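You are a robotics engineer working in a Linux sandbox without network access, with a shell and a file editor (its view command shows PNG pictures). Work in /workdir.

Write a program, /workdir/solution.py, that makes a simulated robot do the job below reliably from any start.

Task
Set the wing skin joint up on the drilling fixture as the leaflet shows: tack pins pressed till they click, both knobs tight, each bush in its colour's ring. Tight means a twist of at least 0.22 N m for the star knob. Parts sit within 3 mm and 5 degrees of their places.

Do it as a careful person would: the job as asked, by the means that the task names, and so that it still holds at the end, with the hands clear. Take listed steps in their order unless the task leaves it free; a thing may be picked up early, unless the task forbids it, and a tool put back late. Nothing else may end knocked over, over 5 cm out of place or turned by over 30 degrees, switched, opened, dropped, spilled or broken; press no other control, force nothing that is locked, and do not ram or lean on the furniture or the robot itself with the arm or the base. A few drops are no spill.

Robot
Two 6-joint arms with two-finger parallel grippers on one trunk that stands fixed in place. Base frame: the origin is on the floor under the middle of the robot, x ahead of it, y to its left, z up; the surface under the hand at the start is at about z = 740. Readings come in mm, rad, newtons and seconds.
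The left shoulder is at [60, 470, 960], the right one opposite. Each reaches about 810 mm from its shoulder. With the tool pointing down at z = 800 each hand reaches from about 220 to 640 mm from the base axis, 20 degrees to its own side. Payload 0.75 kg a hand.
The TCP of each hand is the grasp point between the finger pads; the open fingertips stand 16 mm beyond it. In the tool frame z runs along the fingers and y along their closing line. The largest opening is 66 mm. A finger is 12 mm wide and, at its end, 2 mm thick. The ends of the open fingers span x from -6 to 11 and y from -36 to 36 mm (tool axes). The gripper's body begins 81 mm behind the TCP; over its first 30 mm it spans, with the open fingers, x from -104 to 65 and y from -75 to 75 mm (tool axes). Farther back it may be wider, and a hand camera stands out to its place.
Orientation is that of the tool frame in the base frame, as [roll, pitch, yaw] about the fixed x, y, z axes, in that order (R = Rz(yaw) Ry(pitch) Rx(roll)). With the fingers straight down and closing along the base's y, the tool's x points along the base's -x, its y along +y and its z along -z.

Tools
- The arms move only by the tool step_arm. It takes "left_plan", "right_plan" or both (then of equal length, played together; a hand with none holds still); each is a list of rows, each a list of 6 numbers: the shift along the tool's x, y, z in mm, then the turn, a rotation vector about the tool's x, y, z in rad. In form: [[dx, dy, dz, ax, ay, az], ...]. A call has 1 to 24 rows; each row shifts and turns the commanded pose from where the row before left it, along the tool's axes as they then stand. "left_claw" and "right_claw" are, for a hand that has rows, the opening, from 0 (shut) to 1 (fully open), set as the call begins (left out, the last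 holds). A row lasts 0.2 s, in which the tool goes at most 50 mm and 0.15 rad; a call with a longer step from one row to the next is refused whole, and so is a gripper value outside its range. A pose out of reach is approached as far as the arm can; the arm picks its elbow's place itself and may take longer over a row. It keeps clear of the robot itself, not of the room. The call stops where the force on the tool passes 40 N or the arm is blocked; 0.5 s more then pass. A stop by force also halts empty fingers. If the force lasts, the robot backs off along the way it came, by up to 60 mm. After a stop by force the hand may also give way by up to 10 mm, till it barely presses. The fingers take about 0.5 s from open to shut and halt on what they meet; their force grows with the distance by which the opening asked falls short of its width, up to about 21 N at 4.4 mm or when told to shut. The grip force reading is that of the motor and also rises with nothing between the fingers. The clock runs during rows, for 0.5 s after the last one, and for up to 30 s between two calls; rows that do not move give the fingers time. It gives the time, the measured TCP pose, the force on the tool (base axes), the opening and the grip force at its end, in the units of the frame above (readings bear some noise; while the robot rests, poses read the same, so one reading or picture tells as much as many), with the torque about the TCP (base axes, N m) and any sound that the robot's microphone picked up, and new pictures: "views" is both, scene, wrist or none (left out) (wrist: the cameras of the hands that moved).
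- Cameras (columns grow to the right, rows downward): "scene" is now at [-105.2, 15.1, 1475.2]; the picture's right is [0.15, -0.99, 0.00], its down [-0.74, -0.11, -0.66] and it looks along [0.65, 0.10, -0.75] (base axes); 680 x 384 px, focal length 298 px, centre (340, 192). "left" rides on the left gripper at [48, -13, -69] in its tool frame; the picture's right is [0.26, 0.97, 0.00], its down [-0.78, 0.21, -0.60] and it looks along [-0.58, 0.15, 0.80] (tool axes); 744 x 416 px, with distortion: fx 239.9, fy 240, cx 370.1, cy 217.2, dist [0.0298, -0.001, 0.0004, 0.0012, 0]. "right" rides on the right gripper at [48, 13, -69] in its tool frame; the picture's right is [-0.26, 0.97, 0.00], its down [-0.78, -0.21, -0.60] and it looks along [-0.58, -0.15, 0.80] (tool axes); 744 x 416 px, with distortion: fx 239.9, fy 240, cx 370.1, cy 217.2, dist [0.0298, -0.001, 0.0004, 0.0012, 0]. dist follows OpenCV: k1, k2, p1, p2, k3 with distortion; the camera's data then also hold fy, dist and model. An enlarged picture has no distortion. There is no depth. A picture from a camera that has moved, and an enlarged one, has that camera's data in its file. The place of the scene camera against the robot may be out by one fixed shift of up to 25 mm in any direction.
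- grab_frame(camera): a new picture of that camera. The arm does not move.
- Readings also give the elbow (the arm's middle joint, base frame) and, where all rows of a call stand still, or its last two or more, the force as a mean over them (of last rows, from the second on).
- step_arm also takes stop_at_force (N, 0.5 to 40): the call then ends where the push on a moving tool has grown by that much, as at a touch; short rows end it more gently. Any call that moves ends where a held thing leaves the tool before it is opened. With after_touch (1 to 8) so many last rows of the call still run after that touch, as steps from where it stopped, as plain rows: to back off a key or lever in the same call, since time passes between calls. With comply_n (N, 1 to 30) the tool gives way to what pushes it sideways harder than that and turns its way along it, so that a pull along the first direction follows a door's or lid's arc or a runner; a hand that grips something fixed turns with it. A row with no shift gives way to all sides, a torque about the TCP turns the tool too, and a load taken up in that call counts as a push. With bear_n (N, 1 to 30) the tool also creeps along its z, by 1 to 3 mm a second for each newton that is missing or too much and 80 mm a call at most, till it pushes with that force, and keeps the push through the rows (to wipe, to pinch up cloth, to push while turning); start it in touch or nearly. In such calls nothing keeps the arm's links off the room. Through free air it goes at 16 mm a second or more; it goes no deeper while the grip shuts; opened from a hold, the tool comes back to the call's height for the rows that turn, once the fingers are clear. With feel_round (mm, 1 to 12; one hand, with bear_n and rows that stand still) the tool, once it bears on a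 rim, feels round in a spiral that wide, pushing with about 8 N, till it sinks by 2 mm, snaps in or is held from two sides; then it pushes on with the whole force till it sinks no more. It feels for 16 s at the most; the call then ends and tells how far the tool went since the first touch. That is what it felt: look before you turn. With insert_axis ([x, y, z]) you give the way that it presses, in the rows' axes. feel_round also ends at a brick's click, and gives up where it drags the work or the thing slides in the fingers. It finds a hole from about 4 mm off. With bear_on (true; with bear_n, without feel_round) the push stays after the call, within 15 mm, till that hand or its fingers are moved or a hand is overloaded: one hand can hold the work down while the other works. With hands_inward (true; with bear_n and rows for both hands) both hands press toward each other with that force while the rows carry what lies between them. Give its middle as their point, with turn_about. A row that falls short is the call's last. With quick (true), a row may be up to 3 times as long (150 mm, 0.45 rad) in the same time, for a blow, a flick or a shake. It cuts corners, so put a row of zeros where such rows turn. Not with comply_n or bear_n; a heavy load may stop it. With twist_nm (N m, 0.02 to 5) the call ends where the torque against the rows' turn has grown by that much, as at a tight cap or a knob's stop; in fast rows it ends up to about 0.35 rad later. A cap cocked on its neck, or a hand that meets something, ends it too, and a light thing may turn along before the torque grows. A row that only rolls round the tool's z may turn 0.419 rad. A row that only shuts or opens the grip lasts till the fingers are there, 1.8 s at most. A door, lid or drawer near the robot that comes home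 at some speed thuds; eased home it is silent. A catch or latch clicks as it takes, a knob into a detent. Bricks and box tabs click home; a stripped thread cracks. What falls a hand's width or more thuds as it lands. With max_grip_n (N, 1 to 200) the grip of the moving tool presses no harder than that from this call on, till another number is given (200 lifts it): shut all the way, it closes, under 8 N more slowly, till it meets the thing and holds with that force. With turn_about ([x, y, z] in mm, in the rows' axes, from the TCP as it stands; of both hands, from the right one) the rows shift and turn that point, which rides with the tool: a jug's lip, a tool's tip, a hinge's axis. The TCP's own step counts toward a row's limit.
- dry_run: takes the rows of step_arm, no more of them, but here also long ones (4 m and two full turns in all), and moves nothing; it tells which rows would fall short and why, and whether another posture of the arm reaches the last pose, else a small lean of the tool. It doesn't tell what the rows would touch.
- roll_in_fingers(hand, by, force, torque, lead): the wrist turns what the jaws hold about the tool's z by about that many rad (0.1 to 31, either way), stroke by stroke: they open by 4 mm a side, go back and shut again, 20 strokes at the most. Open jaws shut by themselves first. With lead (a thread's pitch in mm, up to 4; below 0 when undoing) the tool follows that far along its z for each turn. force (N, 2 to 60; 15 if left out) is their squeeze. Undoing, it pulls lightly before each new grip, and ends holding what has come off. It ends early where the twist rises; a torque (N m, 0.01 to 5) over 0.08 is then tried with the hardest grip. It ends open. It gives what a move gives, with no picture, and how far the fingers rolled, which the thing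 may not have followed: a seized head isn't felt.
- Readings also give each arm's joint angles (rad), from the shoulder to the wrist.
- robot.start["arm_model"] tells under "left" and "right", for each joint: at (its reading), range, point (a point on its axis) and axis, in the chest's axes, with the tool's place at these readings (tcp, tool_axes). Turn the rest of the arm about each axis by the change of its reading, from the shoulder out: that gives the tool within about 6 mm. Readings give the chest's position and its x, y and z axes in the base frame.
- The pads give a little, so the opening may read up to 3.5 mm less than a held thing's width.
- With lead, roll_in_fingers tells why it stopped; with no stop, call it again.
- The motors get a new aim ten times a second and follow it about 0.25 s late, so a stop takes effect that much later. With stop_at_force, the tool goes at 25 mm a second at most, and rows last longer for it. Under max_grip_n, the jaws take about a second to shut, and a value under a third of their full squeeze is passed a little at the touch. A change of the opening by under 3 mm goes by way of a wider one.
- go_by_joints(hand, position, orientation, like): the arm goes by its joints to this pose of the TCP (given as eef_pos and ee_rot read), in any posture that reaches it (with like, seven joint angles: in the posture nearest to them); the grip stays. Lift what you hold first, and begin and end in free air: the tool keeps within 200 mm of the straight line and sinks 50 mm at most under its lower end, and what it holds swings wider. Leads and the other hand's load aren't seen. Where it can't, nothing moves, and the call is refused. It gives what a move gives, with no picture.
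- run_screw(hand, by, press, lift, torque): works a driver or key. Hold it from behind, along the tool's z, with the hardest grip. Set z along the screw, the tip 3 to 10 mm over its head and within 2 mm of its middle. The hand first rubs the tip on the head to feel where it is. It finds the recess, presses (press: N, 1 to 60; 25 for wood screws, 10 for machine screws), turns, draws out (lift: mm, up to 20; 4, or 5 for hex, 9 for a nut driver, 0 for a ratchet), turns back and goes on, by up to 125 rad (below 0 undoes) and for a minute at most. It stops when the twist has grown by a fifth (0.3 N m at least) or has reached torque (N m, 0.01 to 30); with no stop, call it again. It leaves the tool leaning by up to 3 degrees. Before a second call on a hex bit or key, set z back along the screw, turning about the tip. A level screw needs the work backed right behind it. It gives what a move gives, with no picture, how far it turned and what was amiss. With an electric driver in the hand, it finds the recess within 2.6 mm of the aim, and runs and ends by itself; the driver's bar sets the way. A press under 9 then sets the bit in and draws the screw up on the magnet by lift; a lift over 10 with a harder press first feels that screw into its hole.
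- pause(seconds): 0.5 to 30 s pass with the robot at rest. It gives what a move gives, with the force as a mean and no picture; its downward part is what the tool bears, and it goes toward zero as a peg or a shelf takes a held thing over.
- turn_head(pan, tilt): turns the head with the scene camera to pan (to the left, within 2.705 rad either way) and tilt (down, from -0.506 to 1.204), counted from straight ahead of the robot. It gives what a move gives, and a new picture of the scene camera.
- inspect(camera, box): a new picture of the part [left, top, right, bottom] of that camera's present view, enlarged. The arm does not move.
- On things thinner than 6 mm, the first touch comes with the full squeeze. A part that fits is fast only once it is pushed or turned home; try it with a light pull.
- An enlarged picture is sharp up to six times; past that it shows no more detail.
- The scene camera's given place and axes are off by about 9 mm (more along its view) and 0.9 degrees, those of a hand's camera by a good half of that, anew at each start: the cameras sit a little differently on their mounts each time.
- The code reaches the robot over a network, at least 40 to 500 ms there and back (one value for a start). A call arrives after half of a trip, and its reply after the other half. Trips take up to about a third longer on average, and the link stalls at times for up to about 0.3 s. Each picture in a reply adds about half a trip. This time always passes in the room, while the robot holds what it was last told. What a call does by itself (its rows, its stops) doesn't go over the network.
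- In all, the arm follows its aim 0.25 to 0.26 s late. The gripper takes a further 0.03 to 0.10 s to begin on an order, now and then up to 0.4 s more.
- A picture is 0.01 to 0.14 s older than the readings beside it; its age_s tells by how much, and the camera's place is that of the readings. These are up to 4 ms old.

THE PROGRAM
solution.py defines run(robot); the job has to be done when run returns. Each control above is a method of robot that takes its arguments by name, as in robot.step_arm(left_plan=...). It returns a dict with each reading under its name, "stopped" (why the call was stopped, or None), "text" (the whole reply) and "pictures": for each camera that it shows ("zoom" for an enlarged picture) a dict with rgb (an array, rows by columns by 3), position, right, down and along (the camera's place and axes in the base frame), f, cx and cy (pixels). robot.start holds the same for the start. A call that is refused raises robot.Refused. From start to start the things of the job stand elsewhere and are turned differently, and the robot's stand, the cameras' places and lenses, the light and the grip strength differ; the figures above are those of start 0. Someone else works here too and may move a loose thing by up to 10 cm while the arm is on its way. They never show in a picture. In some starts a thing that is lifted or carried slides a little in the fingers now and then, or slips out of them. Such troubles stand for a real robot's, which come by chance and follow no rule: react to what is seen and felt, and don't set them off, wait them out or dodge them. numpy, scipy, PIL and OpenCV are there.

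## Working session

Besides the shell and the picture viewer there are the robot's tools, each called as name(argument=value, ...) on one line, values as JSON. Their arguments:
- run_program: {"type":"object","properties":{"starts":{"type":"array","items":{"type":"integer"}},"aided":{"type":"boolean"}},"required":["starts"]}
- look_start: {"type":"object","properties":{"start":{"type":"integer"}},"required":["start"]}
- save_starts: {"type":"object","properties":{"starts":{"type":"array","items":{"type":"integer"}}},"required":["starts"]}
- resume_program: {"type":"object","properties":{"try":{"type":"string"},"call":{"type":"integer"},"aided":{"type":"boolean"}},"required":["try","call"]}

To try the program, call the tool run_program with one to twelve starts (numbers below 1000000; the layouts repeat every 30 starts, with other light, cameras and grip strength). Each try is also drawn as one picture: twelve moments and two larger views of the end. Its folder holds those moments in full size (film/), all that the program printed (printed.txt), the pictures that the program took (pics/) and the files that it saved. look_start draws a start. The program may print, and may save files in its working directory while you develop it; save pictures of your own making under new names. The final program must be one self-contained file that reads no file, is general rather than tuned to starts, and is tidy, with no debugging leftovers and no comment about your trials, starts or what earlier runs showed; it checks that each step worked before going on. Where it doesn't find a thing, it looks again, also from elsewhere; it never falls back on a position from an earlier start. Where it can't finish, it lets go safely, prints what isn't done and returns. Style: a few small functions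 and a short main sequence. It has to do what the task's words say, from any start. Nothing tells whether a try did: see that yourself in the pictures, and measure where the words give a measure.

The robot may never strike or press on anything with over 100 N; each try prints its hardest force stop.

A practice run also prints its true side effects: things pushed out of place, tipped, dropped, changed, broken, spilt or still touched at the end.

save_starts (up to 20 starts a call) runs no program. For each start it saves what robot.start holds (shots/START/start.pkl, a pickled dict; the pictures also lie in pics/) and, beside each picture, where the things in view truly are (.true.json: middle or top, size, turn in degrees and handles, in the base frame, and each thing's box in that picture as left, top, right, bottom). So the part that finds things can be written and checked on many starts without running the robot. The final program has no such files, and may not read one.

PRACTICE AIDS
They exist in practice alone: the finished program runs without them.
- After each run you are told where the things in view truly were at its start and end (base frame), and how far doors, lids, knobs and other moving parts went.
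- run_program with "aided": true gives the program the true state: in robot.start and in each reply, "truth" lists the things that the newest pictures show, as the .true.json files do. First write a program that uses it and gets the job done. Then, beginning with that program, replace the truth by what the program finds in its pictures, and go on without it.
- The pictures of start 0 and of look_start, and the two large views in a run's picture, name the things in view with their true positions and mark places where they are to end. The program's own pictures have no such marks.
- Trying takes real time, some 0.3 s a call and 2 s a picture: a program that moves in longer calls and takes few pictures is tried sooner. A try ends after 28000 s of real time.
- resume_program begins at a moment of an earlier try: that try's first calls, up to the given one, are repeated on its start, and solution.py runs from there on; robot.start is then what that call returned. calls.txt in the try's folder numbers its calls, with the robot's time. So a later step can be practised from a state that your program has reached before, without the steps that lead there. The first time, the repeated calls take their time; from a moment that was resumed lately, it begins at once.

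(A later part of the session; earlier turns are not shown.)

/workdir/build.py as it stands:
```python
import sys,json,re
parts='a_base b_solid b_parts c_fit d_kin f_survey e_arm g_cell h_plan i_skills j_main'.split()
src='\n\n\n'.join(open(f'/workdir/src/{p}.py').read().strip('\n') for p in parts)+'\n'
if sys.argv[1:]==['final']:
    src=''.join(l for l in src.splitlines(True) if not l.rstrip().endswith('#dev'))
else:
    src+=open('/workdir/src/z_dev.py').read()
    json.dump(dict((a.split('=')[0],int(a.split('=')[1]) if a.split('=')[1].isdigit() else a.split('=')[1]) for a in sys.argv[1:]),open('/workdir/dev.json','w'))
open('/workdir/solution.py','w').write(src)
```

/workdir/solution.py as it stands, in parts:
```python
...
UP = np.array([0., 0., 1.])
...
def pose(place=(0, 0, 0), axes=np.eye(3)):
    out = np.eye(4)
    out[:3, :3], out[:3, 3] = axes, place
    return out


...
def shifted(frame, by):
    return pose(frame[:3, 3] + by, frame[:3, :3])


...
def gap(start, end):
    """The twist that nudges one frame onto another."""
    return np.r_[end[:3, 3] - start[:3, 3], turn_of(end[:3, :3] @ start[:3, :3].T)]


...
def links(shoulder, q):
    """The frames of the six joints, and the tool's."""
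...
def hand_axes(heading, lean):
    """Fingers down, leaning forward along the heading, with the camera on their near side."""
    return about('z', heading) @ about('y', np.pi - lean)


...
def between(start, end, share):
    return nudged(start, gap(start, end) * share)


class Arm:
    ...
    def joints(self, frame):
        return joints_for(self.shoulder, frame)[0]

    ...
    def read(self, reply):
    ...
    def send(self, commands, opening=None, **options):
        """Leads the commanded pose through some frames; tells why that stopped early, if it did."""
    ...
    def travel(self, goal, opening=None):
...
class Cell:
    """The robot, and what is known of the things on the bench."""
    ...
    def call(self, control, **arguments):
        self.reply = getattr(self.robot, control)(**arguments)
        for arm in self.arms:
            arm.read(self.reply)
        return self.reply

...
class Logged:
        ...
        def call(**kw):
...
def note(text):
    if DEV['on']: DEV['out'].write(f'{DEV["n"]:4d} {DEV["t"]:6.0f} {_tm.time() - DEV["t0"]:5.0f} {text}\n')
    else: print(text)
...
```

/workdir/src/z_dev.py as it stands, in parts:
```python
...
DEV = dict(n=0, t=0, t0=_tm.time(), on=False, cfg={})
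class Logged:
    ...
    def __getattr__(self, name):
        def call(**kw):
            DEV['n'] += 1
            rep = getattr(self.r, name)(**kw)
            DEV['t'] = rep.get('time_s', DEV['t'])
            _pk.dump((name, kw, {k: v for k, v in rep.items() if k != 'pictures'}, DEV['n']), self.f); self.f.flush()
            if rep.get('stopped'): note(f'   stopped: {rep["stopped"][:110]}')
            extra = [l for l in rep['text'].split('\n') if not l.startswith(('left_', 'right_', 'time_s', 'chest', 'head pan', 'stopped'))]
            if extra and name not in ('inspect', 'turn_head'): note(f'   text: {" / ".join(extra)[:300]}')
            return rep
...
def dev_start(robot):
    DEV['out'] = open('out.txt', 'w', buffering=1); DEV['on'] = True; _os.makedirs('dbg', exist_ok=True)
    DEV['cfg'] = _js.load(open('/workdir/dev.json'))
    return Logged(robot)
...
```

```bash
cd /workdir && cut -c1-190 runs/010_start1/out.txt | grep -v find; echo; cut -c1-190 runs/010_start2/out.txt | grep -v find
```

```text
   2      6     2    text: left joints allow a turn about the tool's z of: [2.793, -3.142]
   3      8     3    text: left joints allow a turn about the tool's z of: [2.967, -3.142]
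   4      9     4    text: left joints allow a turn about the tool's z of: [2.967, -3.142]
   5      9     5 look ('finger 0.99/75 ('finger 0.96/66 |x| 1.9
   6     10     6    text: left joints allow a turn about the tool's z of: [2.967, -3.142]
   7     10     7 look ('finger 1.00/77 ('finger 0.99/75 |x| 0.8
   9     15     8    text: right joints allow a turn about the tool's z of: [3.142, -2.793]
  10     17     9    text: right joints allow a turn about the tool's z of: [3.142, -2.793]
  11     17    10 look ('finger 0.94/63 ('finger 0.99/74 |x| 1.6
  12     18    11    text: right joints allow a turn about the tool's z of: [3.142, -2.793]
  13     18    12 look ('finger 0.94/74 ('finger 0.99/76 |x| 1.4
  18     49    47    text: right joints allow a turn about the tool's z of: [3.142, -2.793]
  19     50    48    text: right joints allow a turn about the tool's z of: [3.142, -2.793]
  20     50    50 look fixture 0.86/423 jig 0.87/98 stringer 0.78/101 board 1.00/2 skin 1.00/50 skin 0.75/3 |x| 1.2
  21     55    52    text: right joints allow a turn about the tool's z of: [4.189, -1.745]
  22     55    54 look fixture 0.89/477 stringer 0.94/136 board 0.95/41 skin 0.91/81 skin 0.99/81 |x| 0.7
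  23     61    56    text: right joints allow a turn about the tool's z of: [2.443, -3.491]
  24     63    57    text: right joints allow a turn about the tool's z of: [2.443, -3.491]
  25     63    59 look fixture 0.83/286 jig 0.96/344 stringer 1.00/10 |x| 0.6
  26     68    60    text: right joints allow a turn about the tool's z of: [2.443, -3.665]
  27     68    63 look fixture 0.91/493 skin 0.99/69 skin 0.95/78 |x| 1.3
  28     74    65    text: right joints allow a turn about the tool's z of: [3.142, -2.793]
  29     76    66    text: right joints allow a turn about the tool's z of: [3.142, -2.793]
  30     82    68    text: left joints allow a turn about the tool's z of: [2.618, -3.316]
  31     82    70 look fixture 0.90/481 jig 0.93/38 stringer 0.92/176 skin 0.97/156 |x| 1.6
  32     87    72    text: left joints allow a turn about the tool's z of: [1.745, -4.363]
  33     87    74 look fixture 0.90/477 jig 0.89/195 stringer 0.98/171 |x| 1.5
  34     93    76    text: left joints allow a turn about the tool's z of: [3.491, -2.443]
  35     95    77    text: left joints allow a turn about the tool's z of: [3.491, -2.443]
  36     95    79 look fixture 0.85/280 skin 0.95/245 skin 0.82/103 |x| 0.9
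  37    100    81    text: left joints allow a turn about the tool's z of: [3.84, -2.443]
  38    100    82 look fixture 0.92/516 jig 0.98/199 stringer 1.00/28 skin 0.67/10 |x| 1.2
  38    100    83 ==== board [321. 397. 740.] -> [495.  47. 752.] cost 4.1 ('left', np.float64(25.0), 66)
  39    106    85    text: left joints allow a turn about the tool's z of: [1.92, -4.014]
  40    111    87    text: left joints allow a turn about the tool's z of: [0.873, -5.236]
  41    111    88 look board 1.00/137 |x| 1.0
  41    111    89 settle palm off 0.74 miss [ 0.2 -0.7 -2.3] [0. 5. 5.] lag [ 0. -9.  2.  0. -5.  0.] F [ 1.4 -0.4  3.7]
  42    113    89    text: left joints allow a turn about the tool's z of: [0.698, -5.236]
  42    113    89 pick miss [ 2.612 -2.264  0.979 -0.007  0.     0.005]
  43    115    90    text: left joints allow a turn about the tool's z of: [0.698, -5.236]
  43    115    90 pick width 49.6 miss [ 2.319 -2.585  1.181 -0.007  0.     0.004]
  44    120    93    text: left joints allow a turn about the tool's z of: [1.92, -4.014]
  45    122    94    text: left joints allow a turn about the tool's z of: [1.92, -4.014]
  47    122    97 look board 0.81/253 fixture 0.90/1060 |x| 1.5
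  47    122    97 in hand [-0.338  0.142  0.561  0.002 -0.     0.   ] hand [ 0.094  1.17   0.352  0.    -0.    -0.   ]
  47    122    97 settle board off 6.11 miss [ 2.6 -5.3  2.3] [-17. -10.  -5.] lag [ 0. -9.  2.  0. -5.  0.] F [-2.5  2.2  1. ]
  48    125    98    text: left joints allow a turn about the tool's z of: [1.92, -4.014]
  48    125    98 settle board off 5.16 miss [3.5 2.4 0.7] [ -9. -11.  13.] lag [  0.  -8. -20. -11.   3.   8.] F [-7.3  5.9  1.7]
  49    127    99    text: left joints allow a turn about the tool's z of: [1.92, -4.014]
  49    127    99 settle board off 2.37 miss [-2.  -0.  -1.5] [-7. -8. -4.] lag [  0.  -9. -19.  -9.  -0.   3.] F [-1.5  2.9  1.9]
  50    129   100    text: left joints allow a turn about the tool's z of: [1.92, -4.014]
  50    129   100 settle board off 1.68 miss [-0.6  1.4  0.6] [ 1. -5.  4.] lag [  0. -11. -12. -10.  -4.   7.] F [ 3.2 -3.   0.6]
  51    131   101    text: left joints allow a turn about the tool's z of: [1.92, -4.014]
  51    131   101 settle board off 0.88 miss [-0.  -0.7  0.8] [-4. -6. -7.] lag [  0. -14. -10.  -4.  -1.  -0.] F [-0.3  1.4  2.1]
  52    133   102    text: left joints allow a turn about the tool's z of: [1.92, -4.014]
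  52    133   102 settle board off 1.17 miss [-1.1 -0.3 -1.7] [-5. -4.  0.] lag [  0. -13. -12.  -8.   0.   7.] F [-1.   0.5  2.3]
  53    135   104    text: left joints allow a turn about the tool's z of: [1.92, -4.014]
  53    135   104 settle board off 3.14 miss [2.6 0.5 1.9] [-4. -6.  6.] lag [  0. -13.  -7. -11.  -4.   8.] F [-1.8  1.1  1.3]
  54    138   105    text: left joints allow a turn about the tool's z of: [1.92, -4.014]
  54    138   105 settle board off 0.74 miss [-0.6  0.4 -0.3] [-4. -6. -0.] lag [  0. -12. -16.  -7.   2.   2.] F [-2.2  0.3  2.5]
  55    139   106    text: left joints allow a turn about the tool's z of: [1.92, -4.014]
  55    139   106 insert miss [-0.587  0.407  0.557  0.    -0.001 -0.005] F [-2.4  3.4  6.9] None
  56    142   107    text: left joints allow a turn about the tool's z of: [1.92, -4.014]
  57    143   107    text: left joints allow a turn about the tool's z of: [1.92, -4.014]
  58    143   109 look board 0.99/131 fixture 0.92/279 |x| 1.0
  58    143   109 released board off [-0.696 -0.004 -0.718  0.004  0.001  0.002]
  58    143   109 ==== skin [557. 287. 740.] -> [457.  47. 768.] cost 5.5 ('left', np.float64(10.0), 21)
  59    146   111    stopped: stopped in row 9 (left hand): the held thing left the tool; the commanded pose is now the measured one
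  59    146   111    text: left joints allow a turn about the tool's z of: [1.745, -4.189]

   2      7     3    text: left joints allow a turn about the tool's z of: [2.793, -3.142]
   3      9     4    text: left joints allow a turn about the tool's z of: [2.793, -3.142]
   4     10     4    text: left joints allow a turn about the tool's z of: [2.793, -3.142]
   5     10     6 look ('finger 1.00/78 ('finger 0.96/65 |x| 1.1
   6     12     6    text: left joints allow a turn about the tool's z of: [2.793, -3.142]
   7     12     8 look ('finger 1.00/61 ('finger 0.99/76 |x| 1.0
   9     18    10    text: right joints allow a turn about the tool's z of: [3.142, -2.793]
  10     19    10    text: right joints allow a turn about the tool's z of: [3.142, -2.793]
  11     19    12 look ('finger 0.96/66 ('finger 0.96/68 |x| 3.1
  12     22    12    text: right joints allow a turn about the tool's z of: [3.142, -2.793]
  13     22    14 look ('finger 0.99/78 ('finger 0.99/78 |x| 2.2
  18     54    49    text: right joints allow a turn about the tool's z of: [3.142, -2.793]
  19     54    51 look fixture 0.84/410 jig 0.95/115 stringer 0.64/80 skin 1.00/16 skin 0.97/29 |x| 1.3
  20     60    54    text: right joints allow a turn about the tool's z of: [4.189, -1.745]
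  21     60    56 look fixture 0.89/462 stringer 0.93/125 board 1.00/46 skin 0.89/67 skin 0.97/91 |x| 1.0
  22     66    59    text: right joints allow a turn about the tool's z of: [2.443, -3.491]
  23     68    60    text: right joints allow a turn about the tool's z of: [2.443, -3.491]
  24     68    61 look fixture 0.82/298 jig 0.94/308 stringer 0.88/23 |x| 0.9
  25     75    64    text: right joints allow a turn about the tool's z of: [1.745, -4.363]
  26     75    66 look fixture 0.94/509 skin 0.97/38 skin 0.86/71 |x| 0.9
  27     81    69    text: right joints allow a turn about the tool's z of: [3.142, -2.793]
  28     84    70    text: right joints allow a turn about the tool's z of: [3.142, -2.793]
  29     89    72    text: left joints allow a turn about the tool's z of: [2.793, -3.142]
  30     89    74 look fixture 0.89/437 jig 0.93/26 stringer 0.97/106 skin 0.85/55 |x| 1.2
  31     95    76    text: left joints allow a turn about the tool's z of: [1.745, -4.189]
  32     95    78 look fixture 0.91/457 jig 0.91/189 stringer 0.98/196 |x| 0.9
  33    102    80    text: left joints allow a turn about the tool's z of: [3.665, -2.269]
  34    104    81    text: left joints allow a turn about the tool's z of: [3.665, -2.269]
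  35    104    83 look fixture 0.86/298 skin 0.84/52 skin 0.99/212 |x| 0.3
  36    110    85    text: left joints allow a turn about the tool's z of: [4.363, -1.745]
  37    110    87 look fixture 0.90/454 jig 0.97/196 stringer 0.98/65 |x| 1.0
  37    110    87 ==== board [258. 437. 740.] -> [443.  -2. 752.] cost 4.2 ('left', np.float64(20.0), 66)
  38    117    89    text: left joints allow a turn about the tool's z of: [2.443, -3.665]
  39    122    91    text: left joints allow a turn about the tool's z of: [0.698, -4.014]
  40    124    92    text: left joints allow a turn about the tool's z of: [0.698, -4.014]
  41    124    93 look board 1.00/129 |x| 1.2
  41    124    93 settle palm off 2.38 miss [-1.4 -1.9 -3.1] [-11.   4.   8.] lag [ 0. -9.  2.  0. -5.  0.] F [ 2.3 -0.8  3.9]
  42    127    94    text: left joints allow a turn about the tool's z of: [0.698, -4.014]
  42    127    94 settle palm off 0.27 miss [0.2 0.2 0.2] [-10.   4.  11.] lag [  0.   3.   4. -17.  -6.  21.] F [1.3 0.1 3.9]
  43    129    95    text: left joints allow a turn about the tool's z of: [0.524, -3.84]
  43    129    95 pick miss [ 0.138  1.887  1.178 -0.002  0.006  0.007]
  44    131    96    text: left joints allow a turn about the tool's z of: [0.524, -3.84]
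  44    131    96 pick width 49.7 miss [-0.222  2.078  1.575 -0.002  0.009  0.001]
  45    136    99    text: left joints allow a turn about the tool's z of: [2.094, -3.84]
  46    138   100    text: left joints allow a turn about the tool's z of: [2.094, -3.84]
  48    138   103 look board 0.71/213 fixture 0.89/1082 |x| 4.5
  48    138   103 in hand [ 0.929 -0.78   4.334  0.004  0.002  0.024] hand [ 0.666  0.205  0.877 -0.001  0.003 -0.   ]
  48    138   103 settle board off 7.61 miss [ 3.7 -3.9  6.4] [ -4. -16.  34.] lag [  0.   3.   4. -17.  -6.  21.] F [-5.7  7.6  6.9]
  49    142   105    text: left joints allow a turn about the tool's z of: [2.269, -3.84]
  49    142   105 settle board off 2.97 miss [ 2.5 -1.4  7.5] [-15. -17.  -1.] lag [  0.  -0. -16.  -1.  -4.  -2.] F [-9.7 11.1  4.2]
  50    145   106    text: left joints allow a turn about the tool's z of: [2.269, -3.84]
  50    145   106 settle board off 1.18 miss [0.5 0.8 4.2] [-13. -12.  -5.] lag [  0.  -9. -16.  -3.  -5.   2.] F [ 1.  -2.4  0.6]
  51    147   107    text: left joints allow a turn about the tool's z of: [2.094, -3.84]
  51    147   107 settle board off 3.57 miss [ 2.6 -1.9  2.8] [-11. -11.   5.] lag [  0. -18.  -8.  -6.  -7.   9.] F [-12.2  12.7   0.1]
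  52    150   108    text: left joints allow a turn about the tool's z of: [2.269, -3.84]
  52    150   108 settle board off 1.76 miss [-1.1  1.2 -3. ] [-5. -4.  2.] lag [  0. -14. -22.  -3.  -1.   3.] F [-4.3  4.2  1.4]
  53    152   110    text: left joints allow a turn about the tool's z of: [2.094, -3.84]
  53    152   110 settle board off 1.88 miss [-1.3  1.2 -0.6] [-2. -2. -1.] lag [  0. -13. -16.  -4.  -4.   3.] F [ 4.9 -3.5  1.1]
  54    154   111    text: left joints allow a turn about the tool's z of: [2.094, -3.84]
  54    154   111 settle board off 0.86 miss [-0.4  0.6  1. ] [-2. -2. -3.] lag [  0. -16. -10.  -4.  -5.   4.] F [ 4.8 -3.4  0.6]
  55    156   112    stopped: stopped in row 6 (left hand): the force on the tool changed by as much as was asked; the commanded pose now li
  55    156   112    text: left joints allow a turn about the tool's z of: [2.094, -3.84]
  55    156   112 insert miss [-1.357  0.759 -9.988  0.004  0.003  0.003] F [ 2.8 -2.8 -0.1] stopped in row 6 (left hand): the force on the tool changed by as much as was asked; the commande
  56    158   113    text: left joints allow a turn about the tool's z of: [2.269, -3.84]
  58    158   116 look board 0.34/104 fixture 0.87/1038 |x| 2.8
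  60    158   119 look board 0.87/283 fixture 0.89/1012 |x| 6.9
  60    158   119 in hand [-1.758  1.169  2.408 -0.025 -0.157 -0.006] hand [-2.461  0.94   1.092  0.004  0.011  0.001]
  60    158   119 settle board off 3.92 miss [ 3.7 -0.4 -1.6] [140.  15.  -3.] lag [  0. -16. -10.  -4.  -5.   4.] F [ 4.2 -4.9 -7.5]
  61    164   121    text: left joints allow a turn about the tool's z of: [2.269, -3.665]
  61    164   121 settle board off 6.79 miss [  2.4   6.3 -18.4] [23. 12. -3.] lag [  0. -10. -19. -11.  -9.  -4.] F [-2.5  2.3  2.3]
  62    166   122    text: left joints allow a turn about the tool's z of: [2.269, -3.665]
  62    166   122 settle board off 1.43 miss [-0.3  1.2 -5.2] [15.  8. -5.] lag [  0.   5.  -6.  -7. -27.   5.] F [-1.3  1.5  2.2]
  63    168   124    text: left joints allow a turn about the tool's z of: [2.269, -3.665]
  63    168   124 settle board off 1.48 miss [ 1.  -0.8  0.8] [ 4.  2. -3.] lag [  0.  10.  -5.  -5. -30.   9.] F [-8.4  9.2  1.8]
  64    171   125    text: left joints allow a turn about the tool's z of: [2.269, -3.665]
  64    171   125 settle board off 1.26 miss [-0.9  0.9 -2.3] [10.  8. -0.] lag [  0.   8.  -3.  -3. -34.  11.] F [0.1 0.8 1.9]
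  65    173   126    text: left joints allow a turn about the tool's z of: [2.269, -3.665]
  65    173   126 settle board off 3.01 miss [2.4 0.1 1.9] [1. 3. 8.] lag [  0.  13.  -8.  -4. -28.  11.] F [-11.7  10.8   0.4]
  66    176   127    text: left joints allow a turn about the tool's z of: [2.269, -3.665]
  66    176   127 settle board off 2.09 miss [ 1.2 -1.6  2.9] [-1.  1. -2.] lag [  0.   9.  -4.  -5. -35.   9.] F [-13.4  16.3   0.4]
  67    178   128    text: left joints allow a turn about the tool's z of: [2.269, -3.665]
  67    178   128 settle board off 2.82 miss [-1.6  2.2 -2. ] [5. 5. 3.] lag [  0.  13. -18.  -4. -27.   9.] F [ 3.3 -4.2  1.5]
  68    180   129    text: left joints allow a turn about the tool's z of: [2.269, -3.665]
  68    180   129 settle board off 0.49 miss [ 0.3 -0.1  5.2] [-1. -1. -2.] lag [  0.   8.  -4.  -3. -32.   7.] F [ 7.1 -8.6 -1.8]
  69    183   131    text: left joints allow a turn about the tool's z of: [2.269, -3.665]
  69    183   131 settle board off 0.36 miss [-0.1  0.1 -2.1] [-3.  2. -3.] lag [  0.  -4.   8.  -4. -37.  10.] F [-5.9  6.7  0.9]
  70    184   132    stopped: stopped in row 5 (left hand): the force on the tool changed by as much as was asked; the commanded pose now li
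  70    184   132    text: left joints allow a turn about the tool's z of: [2.269, -3.665]
  70    184   132 insert miss [ -1.724   1.177 -12.479   0.001   0.007  -0.002] F [ 11.4 -12.2   0.8] stopped in row 5 (left hand): the force on the tool changed by as much as was asked; the
  71    186   133    text: left joints allow a turn about the tool's z of: [2.269, -3.665]
  73    186   135 look board 0.86/272 fixture 0.90/1087 |x| 3.4
  73    186   136 in hand [ 0.393 -0.013 -0.085  0.001 -0.033 -0.003] hand [ 1.928 -0.956 -0.359 -0.    -0.003 -0.001]
  73    186   136 settle board off 7.45 miss [ 6.3 -1.7  3.3] [ 10. -20.  11.] lag [  0.  -4.   8.  -4. -37.  10.] F [-0.3 -1.1 -7.1]
  74    190   137    text: left joints allow a turn about the tool's z of: [2.269, -3.665]
  74    190   137 settle board off 8.53 miss [ -6.3   4.8 -25. ] [30. 17. -8.] lag [  0. -23. -11.   1. -32.  -0.] F [-4.3  4.8  1.8]
  75    192   138    text: left joints allow a turn about the tool's z of: [2.269, -3.665]
  75    192   138 settle board off 1.84 miss [ 1.2  0.9 -0.8] [10. 11.  5.] lag [  0.  -9.  19.  -3. -51.   8.] F [ 4.8 -5.8 -1.7]
  76    195   139    text: left joints allow a turn about the tool's z of: [2.269, -3.665]
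  76    195   139 settle board off 2.38 miss [ 1.1 -2.   1.8] [ 5.  5. -3.] lag [  0.  -4.   9.  -3. -45.   6.] F [ 0.7 -0.7 -1.5]
  77    197   141    text: left joints allow a turn about the tool's z of: [2.269, -3.665]
  77    197   141 settle board off 4.16 miss [-1.1  4.  -9.1] [18. 18.  0.] lag [  0.   2.  -7.  -3. -37.   7.] F [ 2.8 -3.1  1. ]
  78    200   142    text: left joints allow a turn about the tool's z of: [2.269, -3.665]
  78    200   142 settle board off 4.12 miss [ 2.8 -3.   6.5] [-1. -2.  0.] lag [  0.  11.  -4.  -5. -36.   9.] F [ 10.5 -12.5  -2.9]
  79    202   143    text: left joints allow a turn about the tool's z of: [2.269, -3.665]
  79    202   143 settle board off 2.71 miss [-1.3  2.3 -6.5] [10.  7. -1.] lag [  0.  12. -21.  -3. -29.   7.] F [-1.8  2.7  0.2]
  80    204   145    text: left joints allow a turn about the tool's z of: [2.269, -3.665]
  80    204   145 settle board off 0.79 miss [ 0.5 -0.5  4.5] [ 2.  0. -1.] lag [  0.  19. -19.  -3. -28.   8.] F [  8.8 -10.9  -1. ]
  81    207   146    text: left joints allow a turn about the tool's z of: [2.269, -3.665]
  81    207   146 settle board off 0.36 miss [ 0.2 -0.2 -0.2] [ 4.  0. -1.] lag [  0.   8.  -8.  -2. -35.   9.] F [ 3.7 -3.8 -1.2]
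  82    208   147    stopped: stopped in row 3 (left hand): the force on the tool changed by as much as was asked; the commanded pose now li
  82    208   147    text: left joints allow a turn about the tool's z of: [2.269, -3.665]
  82    208   147 insert miss [  0.525  -0.702 -17.033   0.     -0.001  -0.001] F [-5.2  5.6 -2.5] stopped in row 3 (left hand): the force on the tool changed by as much as was asked; the co
  83    210   148    text: left joints allow a turn about the tool's z of: [2.269, -3.665]
  85    210   151 look board 0.84/270 fixture 0.90/1066 |x| 1.6
  85    210   151 in hand [ 0.101  0.009  0.125 -0.     0.024  0.   ] hand [ 0.079  0.869  0.165 -0.002  0.002  0.001]
  85    210   151 settle board off 1.59 miss [ -0.   -1.5 -16.5] [-27.  -5.   5.] lag [  0.   8.  -8.  -2. -35.   9.] F [-7.9  9.8 -1.7]
  86    214   152    text: left joints allow a turn about the tool's z of: [2.269, -3.665]
  86    214   152 settle board off 2.50 miss [ 0.1 -2.2  5.9] [-14.  -7. -13.] lag [  0.  -7.  19.  -4. -56.   5.] F [ 5.5 -5.5 -3.6]
  87    216   154    text: left joints allow a turn about the tool's z of: [2.269, -3.665]
  87    216   154 settle board off 1.40 miss [-0.8  1.1 -3. ] [-0. -5.  0.] lag [  0.  -8.   8.  -5. -47.  12.] F [  9.8 -11.   -1.9]
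  88    218   155    text: left joints allow a turn about the tool's z of: [2.269, -3.665]
  88    218   155 settle board off 1.66 miss [ 1.1 -1.1  3. ] [ -9. -10.   2.] lag [  0.  -4.   7.  -3. -45.  11.] F [ 8.2 -9.  -4.2]
  89    221   156    text: left joints allow a turn about the tool's z of: [2.269, -3.665]
  89    221   156 settle board off 1.87 miss [-1.8  0.3 -2. ] [-3.  1. -1.] lag [  0. -11.  14.  -4. -52.  11.] F [  9.3 -11.1  -2.6]
  90    223   157    text: left joints allow a turn about the tool's z of: [2.269, -3.665]
  90    223   157 settle board off 3.13 miss [-2.2  2.2 -7.6] [4. 8. 1.] lag [  0.  -4.   5.  -6. -43.  11.] F [ 1.2 -1.4  0.1]
  91    225   158    text: left joints allow a turn about the tool's z of: [2.269, -3.665]
  91    225   158 settle board off 3.56 miss [ 2.1 -2.7  7.5] [-4.  2. -3.] lag [  0.  -5.  23.  -7. -54.  12.] F [ 12.7 -14.1  -3. ]
  92    228   160    text: left joints allow a turn about the tool's z of: [2.269, -3.665]
  92    228   160 settle board off 1.90 miss [-1.1  1.5 -8.1] [ 7. 12. -1.] lag [  0.  -4.   4.  -7. -42.  12.] F [ 7.1 -7.4 -0.7]
  93    230   161    text: left joints allow a turn about the tool's z of: [2.269, -3.665]
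  93    230   161 settle board off 0.91 miss [ 0.6 -0.5 -1.1] [ 3.  8. -2.] lag [  0.  11.  -7.  -7. -36.  12.] F [-6.8  8.   0. ]
  94    232   162    stopped: stopped in row 6 (left hand): the force on the tool changed by as much as was asked; the commanded pose now li
  94    232   162    text: left joints allow a turn about the tool's z of: [2.269, -3.665]
  94    232   162 insert miss [  0.131  -0.459 -11.624   0.008   0.011   0.007] F [-9.3 11.  -0.8] stopped in row 6 (left hand): the force on the tool changed by as much as was asked; the co
  95    234   163    text: left joints allow a turn about the tool's z of: [2.269, -3.665]
  97    234   166 look board 0.82/262 fixture 0.90/1076 |x| 1.1
  97    234   166 in hand [-0.439 -0.021  0.002  0.001 -0.027 -0.003] hand [ 0.102  0.132  0.173 -0.001  0.002 -0.001]
  97    234   166 settle board off 7.89 miss [ 7.  -1.  -1.8] [ 16. -15.  10.] lag [  0.  11.  -7.  -7. -36.  12.] F [ 0.4 -2.7 -5.9]
  98    238   167    text: left joints allow a turn about the tool's z of: [2.269, -3.665]
  98    238   167 settle board off 4.83 miss [-2.3  4.1 -8.8] [23.  8. -4.] lag [  0. -15. -12.  -3. -33.   4.] F [ 10.7 -12.4  -2. ]
  99    240   169    text: left joints allow a turn about the tool's z of: [2.269, -3.665]
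  99    240   169 settle board off 3.58 miss [ 0.6  3.5 -8.1] [13. 12.  4.] lag [  0.  -7.  -8.  -5. -29.   8.] F [-2.   1.  -0.2]
 100    243   170    text: left joints allow a turn about the tool's z of: [2.269, -3.665]
 100    243   170 settle board off 2.04 miss [-1.5 -0.6 -0.5] [10. 10. -5.] lag [  0.  -6.   7.  -5. -41.  10.] F [-2.3  2.  -0.7]
 101    245   171    text: left joints allow a turn about the tool's z of: [2.269, -3.665]
 101    245   171 settle board off 1.61 miss [ 1.1  0.7 -0.9] [7. 9. 4.] lag [  0.  -5.   7.  -5. -40.  11.] F [  7.9 -10.4  -1.2]
 102    247   172    text: left joints allow a turn about the tool's z of: [2.269, -3.665]
 102    247   172 settle board off 0.99 miss [ 0.5  0.8 -2.6] [ 8. 12.  1.] lag [  0.  -4.   6.  -6. -41.  11.] F [ 7.6 -7.8 -1.3]
 103    250   174    text: left joints allow a turn about the tool's z of: [2.269, -3.665]
 103    250   174 settle board off 2.34 miss [-1.1  2.  -6.1] [15. 16.  1.] lag [  0.   1.   2.  -7. -39.  11.] F [ 3.7 -4.   1.1]
 104    252   175    text: left joints allow a turn about the tool's z of: [2.269, -3.665]
 104    252   175 settle board off 1.02 miss [ 0.1  1.  -1.7] [14. 11.  2.] lag [  0.   7.   5.  -8. -40.  11.] F [ 2.9 -1.8  2.3]
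 105    255   176    text: left joints allow a turn about the tool's z of: [2.269, -3.665]
 105    255   176 settle board off 0.53 miss [ 0.4 -0.3 -1.7] [10.  5.  1.] lag [  0.  12.  -1.  -7. -35.  10.] F [ 1.8 -1.7  1.9]
 106    257   177    stopped: stopped in row 6 (left hand): the force on the tool changed by as much as was asked; the commanded pose now li
 106    257   177    text: left joints allow a turn about the tool's z of: [2.269, -3.665]
 106    257   177 insert miss [ 0.365 -0.344  0.586  0.014  0.009  0.   ] F [ 7.2 -6.6  1.7] stopped in row 6 (left hand): the force on the tool changed by as much as was asked; the commande
 107    259   178    text: left joints allow a turn about the tool's z of: [2.269, -3.665]
 108    260   179    text: left joints allow a turn about the tool's z of: [2.269, -3.665]
 109    260   180 look board 0.99/113 fixture 0.90/286 |x| 1.6
 109    260   180 released board off [-0.589 -0.007 -0.891  0.004  0.001  0.001]
 109    260   180 ==== skin [426. 276. 740.] -> [405.  -3. 768.] cost 4.3 ('left', np.float64(10.0), 21)
 110    267   183    text: left joints allow a turn about the tool's z of: [0.175, -5.76]
 111    270   184    text: left joints allow a turn about the tool's z of: [0.175, -5.76]
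 112    270   185 look skin 0.92/154 |x| 4.1
 112    270   185 settle palm off 3.10 miss [-3.   0.8 -4.7] [41. 17. -2.] lag [  0.  12.  -1.  -7. -35.  10.] F [-0.1 -0.6  2.3]
 113    272   186    text: left joints allow a turn about the tool's z of: [0.175, -5.76]
 113    272   186 settle palm off 1.49 miss [-0.1 -1.5  1. ] [12. 11. -1.] lag [  0.  29.  -8.   5. -20.   3.] F [ 1.6 -0.9  3.4]
 114    275   187    text: left joints allow a turn about the tool's z of: [0.175, -5.76]
 114    275   187 settle palm off 0.58 miss [ 0.3 -0.5  0.2] [12. 12. -4.] lag [  0.  28. -10.   6. -19.  -1.] F [ 1.1 -0.6  3.3]
 115    277   188    text: left joints allow a turn about the tool's z of: [0.175, -5.76]
 115    277   188 pick miss [-0.403 -0.694 -0.215  0.01   0.015  0.   ]
 116    279   189    text: left joints allow a turn about the tool's z of: [0.175, -5.76]
 116    279   189 pick width 3.8 miss [-0.483 -0.582  0.196  0.012  0.014  0.001]
 117    284   192    text: left joints allow a turn about the tool's z of: [2.269, -3.84]
 118    288   193    text: left joints allow a turn about the tool's z of: [2.443, -3.665]
 120    288   197 look skin 0.90/443 fixture 0.93/731 board 0.95/54 |x| 2.2
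 120    288   197 in hand [ 1.24   0.16  -0.624  0.013 -0.007  0.003] hand [-0.081 -0.95  -0.341  0.001 -0.003  0.002]
 120    288   197 settle skin off 7.15 miss [-5.5 -4.3 -0.6] [-10.  -2.  -2.] lag [  0.  28. -10.   6. -19.  -1.] F [ 1.3 -1.6  3.3]
 121    292   198    text: left joints allow a turn about the tool's z of: [2.443, -3.665]
 121    292   198 settle skin off 3.45 miss [ 1.2 -2.8  1.2] [-14.  -9.  -8.] lag [  0.  19.  -7.  -2. -13.  -2.] F [  7.6 -10.    5.9]
 122    294   200    text: left joints allow a turn about the tool's z of: [2.443, -3.665]
 122    294   200 settle skin off 1.53 miss [ 0.3 -1.2  1.7] [-12.  -9.  -7.] lag [  0.  21. -15.  -1. -14.   2.] F [ 1.5 -0.6  1.9]
 123    297   201    text: left joints allow a turn about the tool's z of: [2.443, -3.665]
 123    297   201 settle skin off 1.25 miss [ 0.7 -0.9  2.2] [-11.  -8.   2.] lag [  0.  21. -18.  -3. -13.   7.] F [-1.5  0.2  0.9]
 124    299   203    text: left joints allow a turn about the tool's z of: [2.443, -3.665]
 124    299   203 settle skin off 2.51 miss [-1.6 -1.5  0.9] [-8. -9. -4.] lag [  0.  21. -23.  -5.  -9.   6.] F [ 4.1 -5.1  1.4]
 125    302   204    text: left joints allow a turn about the tool's z of: [2.443, -3.665]
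 125    302   204 settle skin off 1.29 miss [0.8 0.5 0.2] [-6. -8.  4.] lag [  0.  21. -24.  -4.  -7.   6.] F [ 2.1 -2.5  2.5]
 126    304   205    text: left joints allow a turn about the tool's z of: [2.443, -3.665]
 126    304   205 settle skin off 1.59 miss [-0.7 -0.8  0.4] [-6. -6. -7.] lag [  0.  22. -27.  -3.  -5.   3.] F [ 1.  -2.6  0.7]
 127    306   206    text: left joints allow a turn about the tool's z of: [2.443, -3.665]
 127    306   206 settle skin off 0.74 miss [-0.2  0.3 -1.2] [-6. -8.  4.] lag [  0.  23. -30.  -4.  -2.   7.] F [ 0.6 -1.5  1.6]
 128    308   207    text: left joints allow a turn about the tool's z of: [2.443, -3.665]
 128    308   207 insert miss [-0.441  0.252  0.223 -0.006 -0.008  0.003] F [ 2.6 -3.5  9.2] None
 129    310   209    text: left joints allow a turn about the tool's z of: [2.443, -3.665]
 130    311   210    text: left joints allow a turn about the tool's z of: [2.443, -3.665]
 131    311   211 look skin 0.92/126 fixture 0.97/76 board 0.97/34 |x| 1.5
 131    311   211 released skin off [-0.047 -0.507  0.049 -0.002  0.016 -0.001]
 131    311   211 ==== skin [440. 406. 740.] -> [481.  -2. 768.] cost 15.3 ('left', np.float64(30.0), 21)
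 132    318   214    text: left joints allow a turn about the tool's z of: [4.538, -1.571]
 133    322   215    text: left joints allow a turn about the tool's z of: [5.061, -1.396]
 134    322   217 look skin 0.91/201 |x| 3.7
 134    322   217 settle palm off 3.10 miss [-3.  -0.6 -7.8] [-18.  -9.   5.] lag [  0.  23. -30.  -4.  -2.   7.] F [-0.9 -0.8  2. ]
 135    326   218    text: left joints allow a turn about the tool's z of: [5.585, -1.047]
 135    326   218 settle palm off 3.08 miss [3.1 0.1 1.1] [  2. -28.  -0.] lag [   0.   40.   -8.  471.   10. -474.] F [-2.8  0.2  2. ]
 136    329   219    text: left joints allow a turn about the tool's z of: [5.76, -0.873]
 136    329   219 settle palm off 0.49 miss [0.2 0.5 0.2] [ 12. -11.  -6.] lag [   0.   42.   -8.  613.   23. -612.] F [-2.7  1.3  2. ]
 137    331   220    text: left joints allow a turn about the tool's z of: [6.109, 0.0]
 137    331   220 pick miss [-2.414  6.359 -1.568  0.036  0.01   0.016]
 138    333   221    text: left joints allow a turn about the tool's z of: [6.109, 0.0]
 138    333   221 pick width 4.0 miss [-2.42   5.274 -1.444  0.035  0.008  0.01 ]
 139    339   225    text: left joints allow a turn about the tool's z of: [4.712, -1.396]
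 140    344   228    text: left joints allow a turn about the tool's z of: [2.618, -3.316]
 141    347   229    text: left joints allow a turn about the tool's z of: [2.618, -3.491]
 143    347   232 look skin 0.23/69 fixture 0.74/333 board 0.90/84 skin 1.00/135 |x| 3.4
 145    347   235 look skin 0.34/97 fixture 0.72/333 board 0.88/79 skin 1.00/135 |x| 3.5
```

```bash
cd /workdir && python - <<'E'
def sub(f,a,b):
    s=open(f).read(); assert s.count(a)==1,(f,a,s.count(a)); open(f,'w').write(s.replace(a,b))
sub('src/z_dev.py',"'head pan', 'stopped'))]","'head pan', 'stopped')) and 'joints allow' not in l]")
E
python build.py; cat >> solution.py <<'E'

def run(robot):
    robot = dev_start(robot)
    cell = Cell(robot); L, R = cell.arms
    R.travel(R.home)
    T = pose([490, 60, 800], hand_axes(-1.57, .45)); L.travel(T)
    q0 = L.joints(T); step = np.array([1.5, 2.5, 4, 2, 2, 2]) * 1e-3
    def go(d, rows=1, tag=''):
        L.send([links(L.shoulder, q0 + d)[-1]] * rows)
        j = np.array(cell.reply['left_joint angles'])[[0, 1, 3, 4, 5, 6]] * (-1, 1, 1, -1, 1, -1)
        DEV['out'].write(f"{tag} {' '.join(f'{v:5.0f}' for v in d*1e3)} | {' '.join(f'{v:5.0f}' for v in (j-q0)*1e3)} | {' '.join(f'{v:5.1f}' for v in (L.reading[:3,3]-T[:3,3]))} | {cell.reply['left_wrist_torque']}\n")
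    for k in list(range(0, 10)) + list(range(10, -10, -1)) + list(range(-10, 8)) + [8] * 6 + [0] * 8:
        go(step * k)
E
```

```text
(no output)
```

run_program(starts=[2])

```text
start 2: the program ran to its end; ended at 76 s after 67 calls; force stops 0; side effects: none; picture: runs/011_start2/film.png
truly, at the start (base frame, mm): backing board middle [270.0, 431.0, 748.0], turned 88.0 degrees; skin panel middle [436.0, 269.0, 752.0], turned -5.0 degrees; skin panel middle [452.0, 398.0, 752.0], turned 0.0 degrees; primed splice stringer middle [291.0, -38.0, 752.0], turned -75.0 degrees; drill jig bar middle [414.0, -270.0, 746.0], turned 0.0 degrees; blue slip bush middle [582.0, -101.0, 761.0], turned 170.0 degrees; blue slip bush middle [514.0, -202.0, 761.0], turned -116.0 degrees; yellow slip bush middle [469.0, -326.0, 761.0], turned -2.0 degrees; yellow slip bush middle [603.0, -146.0, 761.0], turned -139.0 degrees; white slip bush middle [626.0, -472.0, 761.0], turned 47.0 degrees; white slip bush middle [704.0, -329.0, 761.0], turned -83.0 degrees; brass spacer middle [360.0, -614.0, 752.0], turned 103.0 degrees; brass spacer middle [306.0, -387.0, 752.0], turned 107.0 degrees; copper tack pin middle [373.0, -370.0, 784.0], turned -90.0 degrees; copper tack pin middle [373.0, -420.0, 784.0], turned -90.0 degrees; copper tack pin middle [419.0, -370.0, 784.0], turned -90.0 degrees
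truly, at the end (base frame, mm): backing board middle [270.0, 431.0, 748.0], turned 88.0 degrees; skin panel middle [436.0, 269.0, 752.0], turned -5.0 degrees; skin panel middle [452.0, 398.0, 752.0], turned 0.0 degrees; primed splice stringer middle [291.0, -38.0, 752.0], turned -75.0 degrees; drill jig bar middle [414.0, -270.0, 746.0], turned 0.0 degrees; blue slip bush middle [582.0, -101.0, 761.0], turned 170.0 degrees; blue slip bush middle [514.0, -202.0, 761.0], turned -116.0 degrees; yellow slip bush middle [469.0, -326.0, 761.0], turned -2.0 degrees; yellow slip bush middle [603.0, -146.0, 761.0], turned -139.0 degrees; white slip bush middle [626.0, -472.0, 761.0], turned 47.0 degrees; white slip bush middle [704.0, -329.0, 761.0], turned -83.0 degrees; brass spacer middle [360.0, -614.0, 752.0], turned 103.0 degrees; brass spacer middle [306.0, -387.0, 752.0], turned 107.0 degrees; copper tack pin middle [373.0, -370.0, 784.0], turned -90.0 degrees; copper tack pin middle [373.0, -420.0, 784.0], turned -90.0 degrees; copper tack pin middle [419.0, -370.0, 784.0], turned -90.0 degrees
```

```bash
cd /workdir && cat runs/011_start2/out.txt
```

```text
     0     0     0     0     0     0 |    -5    14     5     4    -0     0 |  -4.8   1.0 -10.1 | [0.04, -0.03, 0.03]
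     2     2     4     2     2     2 |    -4    17     5     4     7     0 |  -6.2   1.9 -12.5 | [-0.09, 0.01, 0.15]
     3     5     8     4     4     4 |    -4    22     7     4    11     5 |  -7.5   3.2 -15.7 | [-0.1, -0.06, 0.08]
     5     8    12     6     6     6 |    -4    24    12     9     4     5 |  -7.2   5.1 -18.3 | [-0.03, 0.1, -0.06]
     6    10    16     8     8     8 |    -2    24    12     9     7     7 |  -7.9   5.5 -18.8 | [0.18, 0.22, 0.01]
     8    12    20    10    10    10 |    -2    24    14     5     5     7 |  -7.8   5.6 -18.9 | [0.12, 0.25, 0.01]
     9    15    24    12    12    12 |     0    22    19     2     2     7 |  -8.0   5.9 -18.9 | [-0.01, -0.09, 0.11]
    10    18    28    14    14    14 |     0    22    19    -0     2     7 |  -7.9   6.0 -19.0 | [-0.03, 0.09, 0.25]
    12    20    32    16    16    16 |     0    21    19    -0     2     7 |  -8.3   6.0 -19.0 | [-0.08, -0.12, 0.27]
    14    22    36    18    18    18 |     0    22    19    -0     2     7 |  -8.2   6.0 -19.0 | [0.18, 0.41, 0.1]
    15    25    40    20    20    20 |     0    21    21    -0     2     7 |  -8.4   6.4 -18.8 | [-0.01, -0.1, 0.45]
    14    22    36    18    18    18 |     0    21    21    -0     2     5 |  -8.4   6.5 -18.8 | [-0.04, 0.44, 0.08]
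    12    20    32    16    16    16 |     0    21    21    -0     2     7 |  -8.5   6.4 -18.7 | [-0.12, -0.13, 0.42]
    10    18    28    14    14    14 |     0    21    21    -0     2     8 |  -8.2   6.3 -18.7 | [-0.11, -0.08, 0.25]
     9    15    24    12    12    12 |     0    21    19    -2     4    10 |  -8.3   6.2 -18.6 | [0.16, 0.18, 0.18]
     8    12    20    10    10    10 |     0    21    19    -0     2     5 |  -7.9   6.4 -18.6 | [-0.06, 0.1, 0.13]
     6    10    16     8     8     8 |     0    21    19    -0     2     5 |  -8.1   6.3 -18.6 | [-0.13, -0.16, 0.31]
     5     8    12     6     6     6 |     0    21    19     2     2     3 |  -7.7   6.1 -18.8 | [-0.11, -0.05, 0.14]
     3     5     8     4     4     4 |     0    21    19     2     2     3 |  -7.8   6.0 -18.7 | [-0.02, -0.02, 0.07]
     2     2     4     2     2     2 |    -2    21    16     7     7     1 |  -7.9   6.2 -18.3 | [-0.08, 0.06, 0.0]
     0     0     0     0     0     0 |    -2    21    14     4     4    -2 |  -7.1   4.9 -17.5 | [0.11, 0.08, -0.09]
    -2    -2    -4    -2    -2    -2 |    -2    21    -0     4     7    -6 |  -4.4   3.1 -13.3 | [-0.02, 0.09, -0.08]
    -3    -5    -8    -4    -4    -4 |    -2    21    -0    -3     2     0 |  -3.6   1.3 -12.7 | [0.12, 0.08, -0.02]
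    -5    -8   -12    -6    -6    -6 |    -2    21    -2    -3   -12     0 |  -0.8   0.2 -11.7 | [0.03, -0.07, -0.07]
    -6   -10   -16    -8    -8    -8 |    -2    21    -2    -7    -7    -2 |  -2.1   0.1 -11.5 | [0.06, -0.08, -0.01]
    -8   -12   -20   -10   -10   -10 |    -4    21   -10    -3    -5    -9 |  -0.8  -2.2  -8.5 | [-0.13, -0.02, -0.03]
    -9   -15   -24   -12   -12   -12 |    -5    21   -12    -7    -9   -13 |  -0.8  -4.1  -7.7 | [0.09, 0.09, -0.05]
   -10   -18   -28   -14   -14   -14 |    -7    19   -21    -8    -3   -14 |   0.6  -6.1  -4.1 | [-0.08, -0.05, -0.04]
   -12   -20   -32   -16   -16   -16 |    -7    19   -23   -10   -16   -16 |   2.0  -7.8  -3.4 | [0.1, 0.05, -0.04]
   -14   -22   -36   -18   -18   -18 |    -9    19   -23   -12   -14   -16 |   1.2  -8.8  -2.6 | [0.11, -0.09, -0.12]
   -15   -25   -40   -20   -20   -20 |   -10    19   -29   -12   -12   -20 |   2.5 -10.7   0.1 | [-0.01, -0.05, -0.03]
   -14   -22   -36   -18   -18   -18 |   -10    17   -31   -12   -14   -20 |   3.3 -11.2   1.1 | [0.01, -0.02, -0.01]
   -12   -20   -32   -16   -16   -16 |   -10    15   -23   -12   -19   -18 |   1.9 -10.3  -0.3 | [-0.08, -0.03, -0.01]
   -10   -18   -28   -14   -14   -14 |   -10    15   -23   -12   -14   -14 |   1.4  -9.8  -0.6 | [-0.01, 0.0, 0.1]
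    -9   -15   -24   -12   -12   -12 |   -10    15   -16    -7   -16   -14 |   0.0  -7.8  -3.2 | [-0.02, 0.09, -0.01]
    -8   -12   -20   -10   -10   -10 |   -10    15   -12    -3    -5   -14 |  -2.5  -6.3  -4.6 | [-0.02, 0.02, 0.0]
    -6   -10   -16    -8    -8    -8 |   -10    15   -10    -5   -10    -7 |  -2.0  -6.3  -5.0 | [0.12, 0.06, -0.03]
    -5    -8   -12    -6    -6    -6 |   -10    15    -7    -5    -9    -4 |  -3.1  -5.4  -6.2 | [0.07, 0.13, 0.01]
    -3    -5    -8    -4    -4    -4 |   -10    15     2     2    -9    -6 |  -4.7  -2.9  -9.4 | [0.01, -0.13, 0.12]
    -2    -2    -4    -2    -2    -2 |    -7    15     2    -0    -2    -2 |  -4.7  -0.9  -9.4 | [0.03, -0.08, 0.04]
     0     0     0     0     0     0 |    -5    15     2     7     2    -2 |  -4.3   0.8 -10.0 | [-0.08, 0.0, 0.08]
     2     2     4     2     2     2 |    -5    15     2     9     4    -2 |  -4.8   1.2 -10.6 | [-0.08, 0.05, 0.17]
     3     5     8     4     4     4 |    -4    15     9     9     4     5 |  -5.4   3.1 -12.7 | [0.09, 0.06, 0.02]
     5     8    12     6     6     6 |     0    17    16     7     7     5 |  -7.2   6.3 -16.3 | [-0.03, 0.0, 0.1]
     6    10    16     8     8     8 |     0    19    19     5     7     8 |  -8.1   6.6 -17.4 | [0.04, -0.09, 0.14]
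     8    12    20    10    10    10 |     0    19    19     5     7     8 |  -8.0   6.6 -17.5 | [0.17, 0.26, -0.05]
     9    15    24    12    12    12 |     0    15    25     2     2     8 |  -8.3   6.8 -17.6 | [0.01, -0.05, 0.12]
    10    18    28    14    14    14 |     0    15    25     2     2     8 |  -8.3   6.8 -17.6 | [0.01, 0.23, 0.16]
    12    20    32    16    16    16 |     0    15    26     2     2     8 |  -8.5   6.9 -17.7 | [-0.09, -0.12, 0.27]
    12    20    32    16    16    16 |     0    15    26     2     2     8 |  -8.6   6.9 -17.7 | [-0.14, -0.06, 0.29]
    12    20    32    16    16    16 |     0    15    26     2     2     8 |  -8.6   6.9 -17.7 | [-0.15, -0.02, 0.26]
    12    20    32    16    16    16 |     0    15    26     2     2     8 |  -8.6   6.9 -17.7 | [-0.14, -0.05, 0.27]
    12    20    32    16    16    16 |     0    15    26     2     2     8 |  -8.6   6.9 -17.7 | [-0.1, -0.03, 0.27]
    12    20    32    16    16    16 |     0    15    25     2     2     8 |  -8.6   6.9 -17.7 | [-0.14, 0.03, 0.25]
     0     0     0     0     0     0 |     0    15    23     4     4     0 |  -7.9   6.7 -16.7 | [-0.05, 0.01, 0.0]
     0     0     0     0     0     0 |     0    15    21     5     4     0 |  -7.6   6.4 -16.3 | [-0.09, -0.07, -0.03]
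     0     0     0     0     0     0 |     0    15    21     5     4     0 |  -7.3   6.5 -16.1 | [-0.08, 0.02, -0.05]
     0     0     0     0     0     0 |     0    15    19     5     4    -2 |  -7.2   6.3 -16.0 | [-0.06, -0.03, -0.03]
     0     0     0     0     0     0 |     0    15    19     5     4    -2 |  -7.1   6.2 -15.8 | [-0.09, 0.03, -0.02]
     0     0     0     0     0     0 |     0    15    19     5     4    -2 |  -7.0   6.1 -15.6 | [-0.06, -0.03, -0.04]
     0     0     0     0     0     0 |     0    15    19     5     4    -2 |  -7.1   5.7 -15.4 | [-0.08, -0.03, -0.08]
     0     0     0     0     0     0 |     0    15    18     5     4    -2 |  -7.0   5.6 -15.3 | [-0.06, -0.04, 0.0]
```

```bash
cd /workdir && python build.py; cat >> solution.py <<'E'

def run(robot):
    robot = dev_start(robot)
    cell = Cell(robot); L, R = cell.arms
    R.travel(R.home)
    T = pose([330, 100, 810], hand_axes(-1.57, .45)); T[:2,3]=(600,290); L.travel(shifted(T,UP*20)); T=shifted(T,UP*20)
    q0 = L.joints(T); step = np.array([1.5, 2.5, 4, 2, 2, 2]) * 1e-3
    out=[]
    for mode in ('one','hold','gbj','slow'):
        for k in list(range(-6, 8)):
            c = links(L.shoulder, q0 + step*k*np.array([1,-1,1,1,1,1]))[-1]
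            if k==-6: L.send([links(L.shoulder, q0 + step*-20*np.array([1,-1,1,1,1,1]))[-1]]*3)
            if mode=='one': L.send([c])
            elif mode=='hold': L.send([c]*5)
            elif mode=='slow': L.send([between(L.command,c,(i+1)/8) for i in range(8)])
            else:
                L.command=c; cell.call('go_by_joints', hand='left', position=c[:3, 3].tolist(), orientation=Rotation.from_matrix(c[:3, :3]).as_euler('xyz').tolist())
            out.append(np.r_[(L.joints(c)-L.joints(L.reading))*1e3, gap(c,L.reading)[:3], L.force[0]])
        a=np.array(out[-14:]); note(mode+'\n'+'\n'.join(' '.join(f'{v:5.1f}' for v in r) for r in a.T))
E
```

```text
(no output)
```

run_program(starts=[2])

```text
start 2: the program ran to its end; ended at 107 s after 65 calls; force stops 0; side effects: none; picture: runs/012_start2/film.png
truly, at the start (base frame, mm): backing board middle [270.0, 431.0, 748.0], turned 88.0 degrees; skin panel middle [436.0, 269.0, 752.0], turned -5.0 degrees; skin panel middle [452.0, 398.0, 752.0], turned 0.0 degrees; primed splice stringer middle [291.0, -38.0, 752.0], turned -75.0 degrees; drill jig bar middle [414.0, -270.0, 746.0], turned 0.0 degrees; blue slip bush middle [582.0, -101.0, 761.0], turned 170.0 degrees; blue slip bush middle [514.0, -202.0, 761.0], turned -116.0 degrees; yellow slip bush middle [469.0, -326.0, 761.0], turned -2.0 degrees; yellow slip bush middle [603.0, -146.0, 761.0], turned -139.0 degrees; white slip bush middle [626.0, -472.0, 761.0], turned 47.0 degrees; white slip bush middle [704.0, -329.0, 761.0], turned -83.0 degrees; brass spacer middle [360.0, -614.0, 752.0], turned 103.0 degrees; brass spacer middle [306.0, -387.0, 752.0], turned 107.0 degrees; copper tack pin middle [373.0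, -370.0, 784.0], turned -90.0 degrees; copper tack pin middle [373.0, -420.0, 784.0], turned -90.0 degrees; copper tack pin middle [419.0, -370.0, 784.0], turned -90.0 degrees
truly, at the end (base frame, mm): backing board middle [270.0, 431.0, 748.0], turned 88.0 degrees; skin panel middle [436.0, 269.0, 752.0], turned -5.0 degrees; skin panel middle [452.0, 398.0, 752.0], turned 0.0 degrees; primed splice stringer middle [291.0, -38.0, 752.0], turned -75.0 degrees; drill jig bar middle [414.0, -270.0, 746.0], turned 0.0 degrees; blue slip bush middle [582.0, -101.0, 761.0], turned 170.0 degrees; blue slip bush middle [514.0, -202.0, 761.0], turned -116.0 degrees; yellow slip bush middle [469.0, -326.0, 761.0], turned -2.0 degrees; yellow slip bush middle [603.0, -146.0, 761.0], turned -139.0 degrees; white slip bush middle [626.0, -472.0, 761.0], turned 47.0 degrees; white slip bush middle [704.0, -329.0, 761.0], turned -83.0 degrees; brass spacer middle [360.0, -614.0, 752.0], turned 103.0 degrees; brass spacer middle [306.0, -387.0, 752.0], turned 107.0 degrees; copper tack pin middle [373.0, -370.0, 784.0], turned -90.0 degrees; copper tack pin middle [373.0, -420.0, 784.0], turned -90.0 degrees; copper tack pin middle [419.0, -370.0, 784.0], turned -90.0 degrees
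```

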